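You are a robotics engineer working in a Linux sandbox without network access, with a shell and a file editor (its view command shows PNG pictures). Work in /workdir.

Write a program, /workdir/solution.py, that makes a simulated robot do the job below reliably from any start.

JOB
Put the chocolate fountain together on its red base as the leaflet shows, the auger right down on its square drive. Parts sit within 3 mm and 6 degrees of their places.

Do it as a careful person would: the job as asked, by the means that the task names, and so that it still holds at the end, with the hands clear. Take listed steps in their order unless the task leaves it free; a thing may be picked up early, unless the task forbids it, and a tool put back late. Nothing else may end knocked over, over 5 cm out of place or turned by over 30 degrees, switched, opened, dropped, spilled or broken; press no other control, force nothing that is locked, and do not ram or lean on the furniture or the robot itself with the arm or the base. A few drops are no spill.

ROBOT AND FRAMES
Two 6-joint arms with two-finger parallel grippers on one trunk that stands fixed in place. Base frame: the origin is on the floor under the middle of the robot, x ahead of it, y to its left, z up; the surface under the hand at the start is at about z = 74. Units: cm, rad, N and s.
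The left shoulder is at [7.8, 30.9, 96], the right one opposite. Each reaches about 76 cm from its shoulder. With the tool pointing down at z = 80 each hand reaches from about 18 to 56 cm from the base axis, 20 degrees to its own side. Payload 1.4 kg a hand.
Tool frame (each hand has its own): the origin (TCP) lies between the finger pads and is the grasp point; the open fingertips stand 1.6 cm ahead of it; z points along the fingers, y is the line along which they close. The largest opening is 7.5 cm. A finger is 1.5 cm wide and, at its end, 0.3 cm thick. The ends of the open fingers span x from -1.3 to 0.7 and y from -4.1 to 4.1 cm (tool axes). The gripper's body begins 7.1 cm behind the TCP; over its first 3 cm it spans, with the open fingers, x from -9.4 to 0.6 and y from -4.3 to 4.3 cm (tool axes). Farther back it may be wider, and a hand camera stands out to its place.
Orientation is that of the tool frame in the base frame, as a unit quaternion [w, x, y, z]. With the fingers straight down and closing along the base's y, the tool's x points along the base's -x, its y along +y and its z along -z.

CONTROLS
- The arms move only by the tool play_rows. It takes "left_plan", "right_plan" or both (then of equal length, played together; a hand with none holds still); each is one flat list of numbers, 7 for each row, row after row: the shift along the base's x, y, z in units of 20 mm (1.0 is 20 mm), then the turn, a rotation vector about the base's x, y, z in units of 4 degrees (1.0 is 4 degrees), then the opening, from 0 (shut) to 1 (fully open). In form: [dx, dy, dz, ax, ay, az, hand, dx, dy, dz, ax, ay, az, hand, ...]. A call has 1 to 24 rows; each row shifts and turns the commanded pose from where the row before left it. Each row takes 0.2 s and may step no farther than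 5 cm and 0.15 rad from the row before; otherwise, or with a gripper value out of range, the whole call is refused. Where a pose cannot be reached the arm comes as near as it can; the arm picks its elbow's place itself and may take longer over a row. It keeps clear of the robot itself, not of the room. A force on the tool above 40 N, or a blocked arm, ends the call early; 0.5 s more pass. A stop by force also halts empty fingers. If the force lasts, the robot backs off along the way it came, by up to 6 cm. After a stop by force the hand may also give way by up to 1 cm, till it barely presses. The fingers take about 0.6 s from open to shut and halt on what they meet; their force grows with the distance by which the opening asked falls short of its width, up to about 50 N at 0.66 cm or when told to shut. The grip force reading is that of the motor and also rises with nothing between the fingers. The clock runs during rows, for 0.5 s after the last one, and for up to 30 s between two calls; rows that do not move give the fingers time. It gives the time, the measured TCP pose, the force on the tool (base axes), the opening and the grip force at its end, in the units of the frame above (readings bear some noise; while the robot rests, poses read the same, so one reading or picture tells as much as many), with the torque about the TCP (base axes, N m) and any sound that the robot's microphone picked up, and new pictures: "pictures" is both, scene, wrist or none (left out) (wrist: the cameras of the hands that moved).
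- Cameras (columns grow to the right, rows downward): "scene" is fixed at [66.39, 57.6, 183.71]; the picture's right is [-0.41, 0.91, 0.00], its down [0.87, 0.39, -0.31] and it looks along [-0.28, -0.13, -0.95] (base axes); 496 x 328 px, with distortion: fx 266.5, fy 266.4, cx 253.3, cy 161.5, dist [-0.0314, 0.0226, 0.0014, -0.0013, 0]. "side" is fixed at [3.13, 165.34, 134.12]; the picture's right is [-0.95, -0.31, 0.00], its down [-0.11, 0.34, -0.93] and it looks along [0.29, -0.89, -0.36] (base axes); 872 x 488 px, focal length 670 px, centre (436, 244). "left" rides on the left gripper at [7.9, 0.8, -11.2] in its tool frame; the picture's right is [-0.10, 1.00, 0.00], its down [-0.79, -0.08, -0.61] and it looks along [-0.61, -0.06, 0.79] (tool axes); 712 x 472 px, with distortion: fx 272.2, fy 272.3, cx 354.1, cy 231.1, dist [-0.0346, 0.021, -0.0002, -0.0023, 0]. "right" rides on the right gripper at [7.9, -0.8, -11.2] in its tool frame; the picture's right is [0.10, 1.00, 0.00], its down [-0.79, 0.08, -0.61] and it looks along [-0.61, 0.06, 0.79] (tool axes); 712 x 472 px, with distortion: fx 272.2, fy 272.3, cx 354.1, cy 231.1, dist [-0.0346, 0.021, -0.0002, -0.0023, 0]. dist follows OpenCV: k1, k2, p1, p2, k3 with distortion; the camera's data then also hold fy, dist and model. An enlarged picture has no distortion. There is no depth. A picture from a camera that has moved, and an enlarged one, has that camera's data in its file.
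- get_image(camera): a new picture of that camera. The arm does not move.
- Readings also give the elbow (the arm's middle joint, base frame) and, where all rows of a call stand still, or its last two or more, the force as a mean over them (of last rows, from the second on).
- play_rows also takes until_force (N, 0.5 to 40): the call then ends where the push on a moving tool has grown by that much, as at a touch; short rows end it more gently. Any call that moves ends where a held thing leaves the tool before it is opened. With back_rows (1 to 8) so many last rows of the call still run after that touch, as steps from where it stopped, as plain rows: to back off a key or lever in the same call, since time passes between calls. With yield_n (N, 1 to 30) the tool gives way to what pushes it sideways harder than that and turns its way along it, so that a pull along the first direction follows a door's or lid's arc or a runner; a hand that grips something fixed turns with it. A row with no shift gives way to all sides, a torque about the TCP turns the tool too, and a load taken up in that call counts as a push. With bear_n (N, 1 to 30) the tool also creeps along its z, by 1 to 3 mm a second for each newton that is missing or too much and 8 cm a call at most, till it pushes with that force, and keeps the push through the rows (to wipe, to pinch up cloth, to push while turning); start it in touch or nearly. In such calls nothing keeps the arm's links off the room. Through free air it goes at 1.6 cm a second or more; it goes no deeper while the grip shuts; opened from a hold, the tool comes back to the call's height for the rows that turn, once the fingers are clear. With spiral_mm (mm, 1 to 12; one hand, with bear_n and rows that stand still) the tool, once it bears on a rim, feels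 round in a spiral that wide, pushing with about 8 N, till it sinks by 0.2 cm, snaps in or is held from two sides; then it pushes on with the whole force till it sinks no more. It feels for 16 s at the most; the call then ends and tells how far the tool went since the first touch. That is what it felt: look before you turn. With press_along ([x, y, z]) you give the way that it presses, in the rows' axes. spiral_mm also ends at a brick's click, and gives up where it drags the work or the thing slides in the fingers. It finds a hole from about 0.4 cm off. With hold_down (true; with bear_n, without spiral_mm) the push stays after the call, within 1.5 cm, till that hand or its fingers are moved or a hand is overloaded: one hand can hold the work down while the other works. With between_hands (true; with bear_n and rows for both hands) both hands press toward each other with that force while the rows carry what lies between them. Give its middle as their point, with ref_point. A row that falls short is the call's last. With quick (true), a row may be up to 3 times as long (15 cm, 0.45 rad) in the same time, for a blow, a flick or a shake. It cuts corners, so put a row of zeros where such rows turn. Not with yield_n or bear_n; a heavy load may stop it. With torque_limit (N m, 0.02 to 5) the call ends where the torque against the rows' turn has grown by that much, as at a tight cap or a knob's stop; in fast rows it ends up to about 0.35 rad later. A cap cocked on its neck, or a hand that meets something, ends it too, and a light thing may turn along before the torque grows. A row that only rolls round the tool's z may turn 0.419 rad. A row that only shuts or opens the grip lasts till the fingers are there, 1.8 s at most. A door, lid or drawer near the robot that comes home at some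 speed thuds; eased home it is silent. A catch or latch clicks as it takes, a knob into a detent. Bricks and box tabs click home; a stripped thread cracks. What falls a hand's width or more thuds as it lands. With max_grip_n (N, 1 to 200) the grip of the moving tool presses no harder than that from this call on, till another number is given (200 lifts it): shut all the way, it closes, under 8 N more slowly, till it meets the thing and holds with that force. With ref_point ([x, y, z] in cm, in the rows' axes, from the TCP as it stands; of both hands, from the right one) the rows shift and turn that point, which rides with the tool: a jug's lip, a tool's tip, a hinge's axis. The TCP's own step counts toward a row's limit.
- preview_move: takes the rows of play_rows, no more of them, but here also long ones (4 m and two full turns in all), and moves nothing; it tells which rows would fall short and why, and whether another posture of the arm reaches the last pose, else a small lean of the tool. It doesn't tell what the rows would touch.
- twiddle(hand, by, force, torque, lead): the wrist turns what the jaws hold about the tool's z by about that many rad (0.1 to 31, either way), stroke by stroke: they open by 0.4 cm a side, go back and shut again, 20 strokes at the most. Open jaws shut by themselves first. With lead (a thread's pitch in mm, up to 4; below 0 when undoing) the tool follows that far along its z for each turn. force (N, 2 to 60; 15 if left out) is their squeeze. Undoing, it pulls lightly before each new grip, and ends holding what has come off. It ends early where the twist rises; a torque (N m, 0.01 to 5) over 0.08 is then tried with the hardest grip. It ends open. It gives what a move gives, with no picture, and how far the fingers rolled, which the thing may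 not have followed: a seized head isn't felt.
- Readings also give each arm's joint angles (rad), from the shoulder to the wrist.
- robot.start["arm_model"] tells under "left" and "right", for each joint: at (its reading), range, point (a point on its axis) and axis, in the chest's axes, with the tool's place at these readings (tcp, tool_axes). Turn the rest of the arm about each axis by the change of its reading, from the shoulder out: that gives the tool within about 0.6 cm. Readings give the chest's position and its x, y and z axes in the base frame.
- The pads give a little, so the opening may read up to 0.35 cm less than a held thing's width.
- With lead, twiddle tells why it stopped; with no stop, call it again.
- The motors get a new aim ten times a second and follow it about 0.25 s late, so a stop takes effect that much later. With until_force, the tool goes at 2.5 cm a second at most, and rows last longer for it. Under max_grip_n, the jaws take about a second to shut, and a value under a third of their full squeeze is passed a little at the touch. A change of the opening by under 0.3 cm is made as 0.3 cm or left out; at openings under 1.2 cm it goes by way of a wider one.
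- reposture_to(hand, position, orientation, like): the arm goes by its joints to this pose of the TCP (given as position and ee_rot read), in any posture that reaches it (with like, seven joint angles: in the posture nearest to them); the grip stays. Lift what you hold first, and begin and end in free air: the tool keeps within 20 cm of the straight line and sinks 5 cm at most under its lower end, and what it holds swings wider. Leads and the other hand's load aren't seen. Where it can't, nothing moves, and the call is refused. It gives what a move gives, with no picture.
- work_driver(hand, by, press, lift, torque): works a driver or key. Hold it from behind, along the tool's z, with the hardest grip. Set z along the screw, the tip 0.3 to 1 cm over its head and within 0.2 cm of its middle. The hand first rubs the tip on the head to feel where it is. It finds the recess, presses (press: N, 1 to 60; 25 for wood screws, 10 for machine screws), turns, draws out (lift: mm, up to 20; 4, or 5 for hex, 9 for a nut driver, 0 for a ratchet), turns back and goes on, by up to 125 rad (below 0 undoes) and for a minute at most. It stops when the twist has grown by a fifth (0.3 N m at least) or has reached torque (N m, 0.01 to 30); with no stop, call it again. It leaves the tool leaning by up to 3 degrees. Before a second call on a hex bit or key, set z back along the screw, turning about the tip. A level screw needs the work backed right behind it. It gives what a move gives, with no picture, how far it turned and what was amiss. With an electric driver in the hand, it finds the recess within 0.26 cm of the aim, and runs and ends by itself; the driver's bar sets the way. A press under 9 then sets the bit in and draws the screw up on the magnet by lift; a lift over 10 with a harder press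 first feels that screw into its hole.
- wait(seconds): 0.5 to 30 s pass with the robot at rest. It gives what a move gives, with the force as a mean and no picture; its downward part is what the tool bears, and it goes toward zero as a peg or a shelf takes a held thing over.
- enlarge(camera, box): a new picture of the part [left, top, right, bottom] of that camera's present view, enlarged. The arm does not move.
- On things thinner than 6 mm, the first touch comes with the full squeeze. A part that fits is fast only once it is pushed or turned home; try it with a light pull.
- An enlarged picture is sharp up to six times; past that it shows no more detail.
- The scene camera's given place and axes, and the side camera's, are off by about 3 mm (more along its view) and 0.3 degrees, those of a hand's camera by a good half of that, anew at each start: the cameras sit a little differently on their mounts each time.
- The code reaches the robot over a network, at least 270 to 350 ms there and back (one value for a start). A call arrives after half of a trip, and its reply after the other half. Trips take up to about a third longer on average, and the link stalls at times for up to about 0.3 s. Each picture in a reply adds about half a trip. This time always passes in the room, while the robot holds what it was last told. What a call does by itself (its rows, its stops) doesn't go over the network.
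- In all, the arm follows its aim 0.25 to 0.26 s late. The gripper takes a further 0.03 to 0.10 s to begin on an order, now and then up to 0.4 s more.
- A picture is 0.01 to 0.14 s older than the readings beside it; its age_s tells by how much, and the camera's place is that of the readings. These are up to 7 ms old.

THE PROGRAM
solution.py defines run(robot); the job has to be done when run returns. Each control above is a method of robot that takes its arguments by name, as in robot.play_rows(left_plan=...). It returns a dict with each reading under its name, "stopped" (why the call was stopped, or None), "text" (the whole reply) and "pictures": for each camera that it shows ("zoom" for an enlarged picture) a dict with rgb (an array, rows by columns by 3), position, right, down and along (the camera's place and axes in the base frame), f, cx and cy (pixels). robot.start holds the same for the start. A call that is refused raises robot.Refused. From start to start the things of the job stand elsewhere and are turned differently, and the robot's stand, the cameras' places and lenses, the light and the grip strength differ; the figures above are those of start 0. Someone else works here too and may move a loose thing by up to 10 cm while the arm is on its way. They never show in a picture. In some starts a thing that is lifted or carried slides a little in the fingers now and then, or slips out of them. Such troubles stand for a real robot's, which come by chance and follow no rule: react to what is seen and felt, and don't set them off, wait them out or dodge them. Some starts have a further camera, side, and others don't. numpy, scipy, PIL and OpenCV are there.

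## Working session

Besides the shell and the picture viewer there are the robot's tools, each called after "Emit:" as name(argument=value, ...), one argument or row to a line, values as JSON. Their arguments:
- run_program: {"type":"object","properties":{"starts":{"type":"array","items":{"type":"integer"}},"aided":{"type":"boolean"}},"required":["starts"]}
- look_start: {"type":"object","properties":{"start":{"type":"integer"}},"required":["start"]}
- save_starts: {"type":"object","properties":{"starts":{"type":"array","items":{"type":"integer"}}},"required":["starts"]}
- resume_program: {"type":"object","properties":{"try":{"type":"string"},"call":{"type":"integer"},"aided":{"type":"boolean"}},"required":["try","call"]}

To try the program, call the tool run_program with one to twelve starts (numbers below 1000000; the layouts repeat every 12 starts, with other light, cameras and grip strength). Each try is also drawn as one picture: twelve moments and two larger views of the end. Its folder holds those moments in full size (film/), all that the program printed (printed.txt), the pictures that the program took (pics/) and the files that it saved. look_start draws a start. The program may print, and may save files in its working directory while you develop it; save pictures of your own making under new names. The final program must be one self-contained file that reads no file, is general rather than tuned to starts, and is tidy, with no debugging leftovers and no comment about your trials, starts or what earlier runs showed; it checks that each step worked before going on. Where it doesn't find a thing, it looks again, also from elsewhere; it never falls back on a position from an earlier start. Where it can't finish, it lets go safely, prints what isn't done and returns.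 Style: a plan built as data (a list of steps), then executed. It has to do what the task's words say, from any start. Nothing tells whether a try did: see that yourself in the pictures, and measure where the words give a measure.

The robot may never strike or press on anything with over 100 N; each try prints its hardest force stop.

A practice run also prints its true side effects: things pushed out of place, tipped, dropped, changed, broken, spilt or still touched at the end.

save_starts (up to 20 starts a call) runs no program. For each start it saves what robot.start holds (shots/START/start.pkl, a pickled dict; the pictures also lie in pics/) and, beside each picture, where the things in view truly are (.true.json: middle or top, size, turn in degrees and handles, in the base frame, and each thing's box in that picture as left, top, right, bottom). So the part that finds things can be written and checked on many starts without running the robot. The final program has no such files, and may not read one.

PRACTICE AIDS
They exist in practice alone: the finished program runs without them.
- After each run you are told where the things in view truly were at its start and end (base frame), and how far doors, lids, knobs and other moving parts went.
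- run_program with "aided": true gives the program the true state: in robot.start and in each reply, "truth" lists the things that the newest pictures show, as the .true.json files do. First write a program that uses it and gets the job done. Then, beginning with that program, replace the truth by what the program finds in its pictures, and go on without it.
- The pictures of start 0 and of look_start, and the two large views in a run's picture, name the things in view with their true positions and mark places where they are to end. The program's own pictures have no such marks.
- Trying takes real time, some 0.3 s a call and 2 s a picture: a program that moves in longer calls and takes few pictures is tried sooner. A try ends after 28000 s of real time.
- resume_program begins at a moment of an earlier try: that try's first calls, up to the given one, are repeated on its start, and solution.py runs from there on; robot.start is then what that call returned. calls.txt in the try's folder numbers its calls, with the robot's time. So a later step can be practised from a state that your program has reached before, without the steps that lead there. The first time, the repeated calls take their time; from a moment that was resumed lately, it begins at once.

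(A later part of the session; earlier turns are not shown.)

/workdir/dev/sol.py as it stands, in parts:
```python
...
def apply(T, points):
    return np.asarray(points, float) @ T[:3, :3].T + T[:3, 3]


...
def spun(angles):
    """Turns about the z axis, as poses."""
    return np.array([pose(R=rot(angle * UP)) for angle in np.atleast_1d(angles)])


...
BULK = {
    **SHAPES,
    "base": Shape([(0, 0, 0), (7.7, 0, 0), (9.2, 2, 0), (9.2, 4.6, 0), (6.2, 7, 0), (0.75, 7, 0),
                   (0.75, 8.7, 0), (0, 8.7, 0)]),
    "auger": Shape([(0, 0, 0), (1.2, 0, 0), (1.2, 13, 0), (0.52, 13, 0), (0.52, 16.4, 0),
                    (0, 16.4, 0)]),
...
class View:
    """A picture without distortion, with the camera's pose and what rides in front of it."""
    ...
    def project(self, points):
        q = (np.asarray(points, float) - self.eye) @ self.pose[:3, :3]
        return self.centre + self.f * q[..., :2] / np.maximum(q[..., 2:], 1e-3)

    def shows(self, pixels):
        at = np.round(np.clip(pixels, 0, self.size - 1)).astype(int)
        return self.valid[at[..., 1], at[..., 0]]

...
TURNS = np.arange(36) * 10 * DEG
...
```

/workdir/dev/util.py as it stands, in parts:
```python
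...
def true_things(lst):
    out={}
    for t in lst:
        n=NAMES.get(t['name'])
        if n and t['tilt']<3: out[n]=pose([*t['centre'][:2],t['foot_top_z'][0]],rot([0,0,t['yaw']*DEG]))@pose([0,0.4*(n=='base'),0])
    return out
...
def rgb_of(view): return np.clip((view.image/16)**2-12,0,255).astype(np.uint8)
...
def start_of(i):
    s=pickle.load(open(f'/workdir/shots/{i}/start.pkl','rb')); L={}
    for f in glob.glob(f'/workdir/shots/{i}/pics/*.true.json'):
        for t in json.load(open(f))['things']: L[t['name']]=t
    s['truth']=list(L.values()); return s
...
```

View /workdir/pics/m.png

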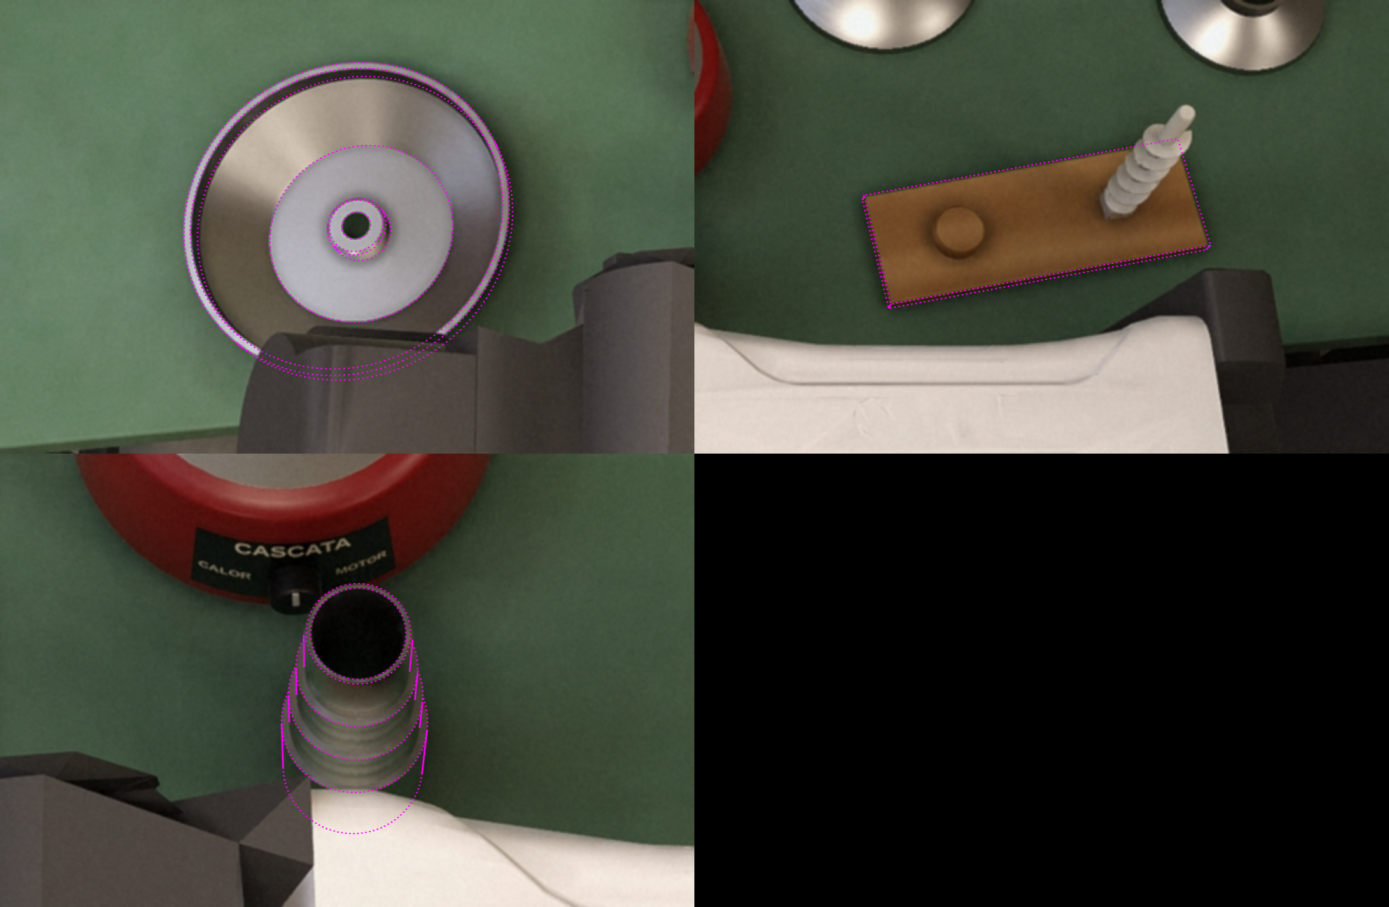

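```bash
cd /workdir && cat > dev/an15.py <<'EOF'
from util import *
for i in list(range(24)):
    s=start_of(i); P=true_things(s['truth']); v=View(s['pictures']['scene']); im=s['pictures']['scene']['rgb'].astype(float)
    def col(pts):
        px=v.project(pts); px=px[v.shows(px)]
        if not len(px): return np.zeros(3)
        px=np.round(px).astype(int); return np.median(rgb_of(v)[px[:,1],px[:,0]],0)
    b=col(apply(P['board'],[(x,y,1) for x in np.linspace(-9,9,10) for y in(-2.5,0,2.5)]))
    ring=lambda n:col(apply(P[n],spun(TURNS)[:,:3,0]*(BULK[n].radius+2)))
    print(i,np.round(v.eye),int(v.f),v.size,b,*[ring(n) for n in('base','bowl','crown','large')])
EOF
python3 dev/an15.py
```

```text
0 [ 66.  58. 184.] 266 [496 328] [169.5 129.   87.5] [104.  121.   96.5] [104.5 118.   97.5] [ 92. 109.  89.] [ 87.5 103.5  80.5]
1 [ -4.  48. 188.] 426 [496 328] [141. 107.  69.] [78.  96.5 72.5] [ 88. 106.  82.] [74. 97. 71.] [ 79.5 101.5  74. ]
2 [ 46.  35. 186.] 347 [496 328] [91.  79.5 65. ] [ 99.  118.   84.5] [ 98.5 115.   84. ] [ 99.  118.5  85. ] [ 89. 111.  77.]
3 [ 20.  37. 189.] 426 [496 328] [169.5 141.5 117. ] [67.  78.5 54. ] [66.5 78.  55. ] [61. 74. 50.] [61.5 71.  48. ]
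4 [ 12.  30. 189.] 314 [496 328] [123.5  85.   47. ] [69.5 77.5 54.5] [73.5 80.5 58. ] [76. 89. 62.] [75.  87.  60.5]
5 [ 24.  29. 194.] 392 [496 328] [163.5 113.   61.5] [82.  97.5 69. ] [ 88.5 106.   79.5] [74.5 88.  63. ] [78. 99. 71.]
6 [ 48.  56. 220.] 426 [496 328] [147.5 107.   61. ] [ 88.  109.5  79.5] [ 92. 115.  85.] [ 89.5 113.5  82. ] [ 85.5 108.   78. ]
7 [ 23.  18. 191.] 337 [496 328] [102.5  69.   47. ] [ 87.5 103.   74. ] [85.5 97.  74. ] [75.  90.  64.5] [59.  61.  47.5]
8 [ 39.  26. 192.] 390 [496 328] [123.  92.  50.] [ 76.5 101.   75.5] [ 77.  102.5  81. ] [ 77.5 105.   80.5] [67.  92.5 68. ]
9 [  0.  23. 215.] 398 [496 328] [99.5 69.  41.5] [73.  92.5 70. ] [69.5 87.  68.5] [62. 80. 60.] [58.  77.  56.5]
10 [ 62.   5. 229.] 413 [496 328] [141.   95.   50.5] [81.5 99.5 69.5] [ 91.5 104.5  79.5] [ 91.5 111.   77.5] [78.5 98.5 67.5]
11 [ 56.  42. 187.] 397 [496 328] [148.5 117.   70.5] [ 77.5 106.5  79. ] [ 73.5 101.   78.5] [68.  96.5 72. ] [ 70.  101.5  74.5]
12 [ 18.  68. 195.] 358 [496 328] [179.  131.5  75.5] [ 84.5 106.   78.5] [ 90.5 119.   91. ] [ 89.  116.5  88. ] [ 85. 109.  80.]
13 [  7.  73. 187.] 380 [496 328] [250.5 243.5 242. ] [75.  88.5 68.5] [ 90.  117.   92.5] [73. 98. 75.] [ 75. 100.  76.]
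14 [ 28.  46. 183.] 371 [496 328] [155.  115.5  67.5] [ 92.  113.5  81.5] [ 86.  108.5  79. ] [ 83. 106.  76.] [ 82.5 107.   76. ]
15 [ 35.  44. 190.] 426 [496 328] [178.5 162.5 150. ] [103.5 122.5  89. ] [107.5 127.   94. ] [ 99.  119.5  86.5] [ 94.5 113.5  81. ]
16 [ -0.  33. 223.] 426 [496 328] [116.5  80.5  44.5] [ 97.5 113.5  81. ] [ 96.5 110.5  80.5] [ 89.  106.5  75. ] [64.5 71.5 51.5]
17 [ 29.  39. 187.] 426 [496 328] [226.  207.  188.5] [ 84.  101.5  72. ] [ 96.  114.5  82.5] [ 83. 100.  69.] [77.  96.  65.5]
18 [ 11.  38. 214.] 426 [496 328] [142.5 111.   68. ] [ 91.  119.5  93.5] [ 88.5 116.   92. ] [ 88.  116.5  89.5] [ 77.5 101.5  77. ]
19 [ 39.  25. 192.] 371 [496 328] [159.5 117.5  73. ] [ 98. 132. 102.] [ 99.5 129.  103.5] [ 98. 134. 105.] [ 83.  114.5  88. ]
20 [ 22.  30. 194.] 414 [496 328] [165.5 116.   61.5] [ 87.  108.   77.5] [ 88.  108.5  81. ] [ 87.  109.   78.5] [77.5 99.  70. ]
21 [ -1.  37. 217.] 426 [496 328] [102.   82.   53.5] [ 85.5 116.   94.5] [ 84.  114.   98.5] [ 75.  103.5  85. ] [64.5 93.5 74. ]
22 [  8.  42. 218.] 426 [496 328] [177.  135.   78.5] [111.5 136.   99.5] [114.  138.5 104. ] [110.5 135.   99. ] [ 97.5 121.   87.5]
23 [ 45.  51. 184.] 399 [496 328] [160. 112.  63.] [ 83.5 102.   74.5] [79.5 94.5 72.5] [78.  95.5 72. ] [78.5 98.  74. ]
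```

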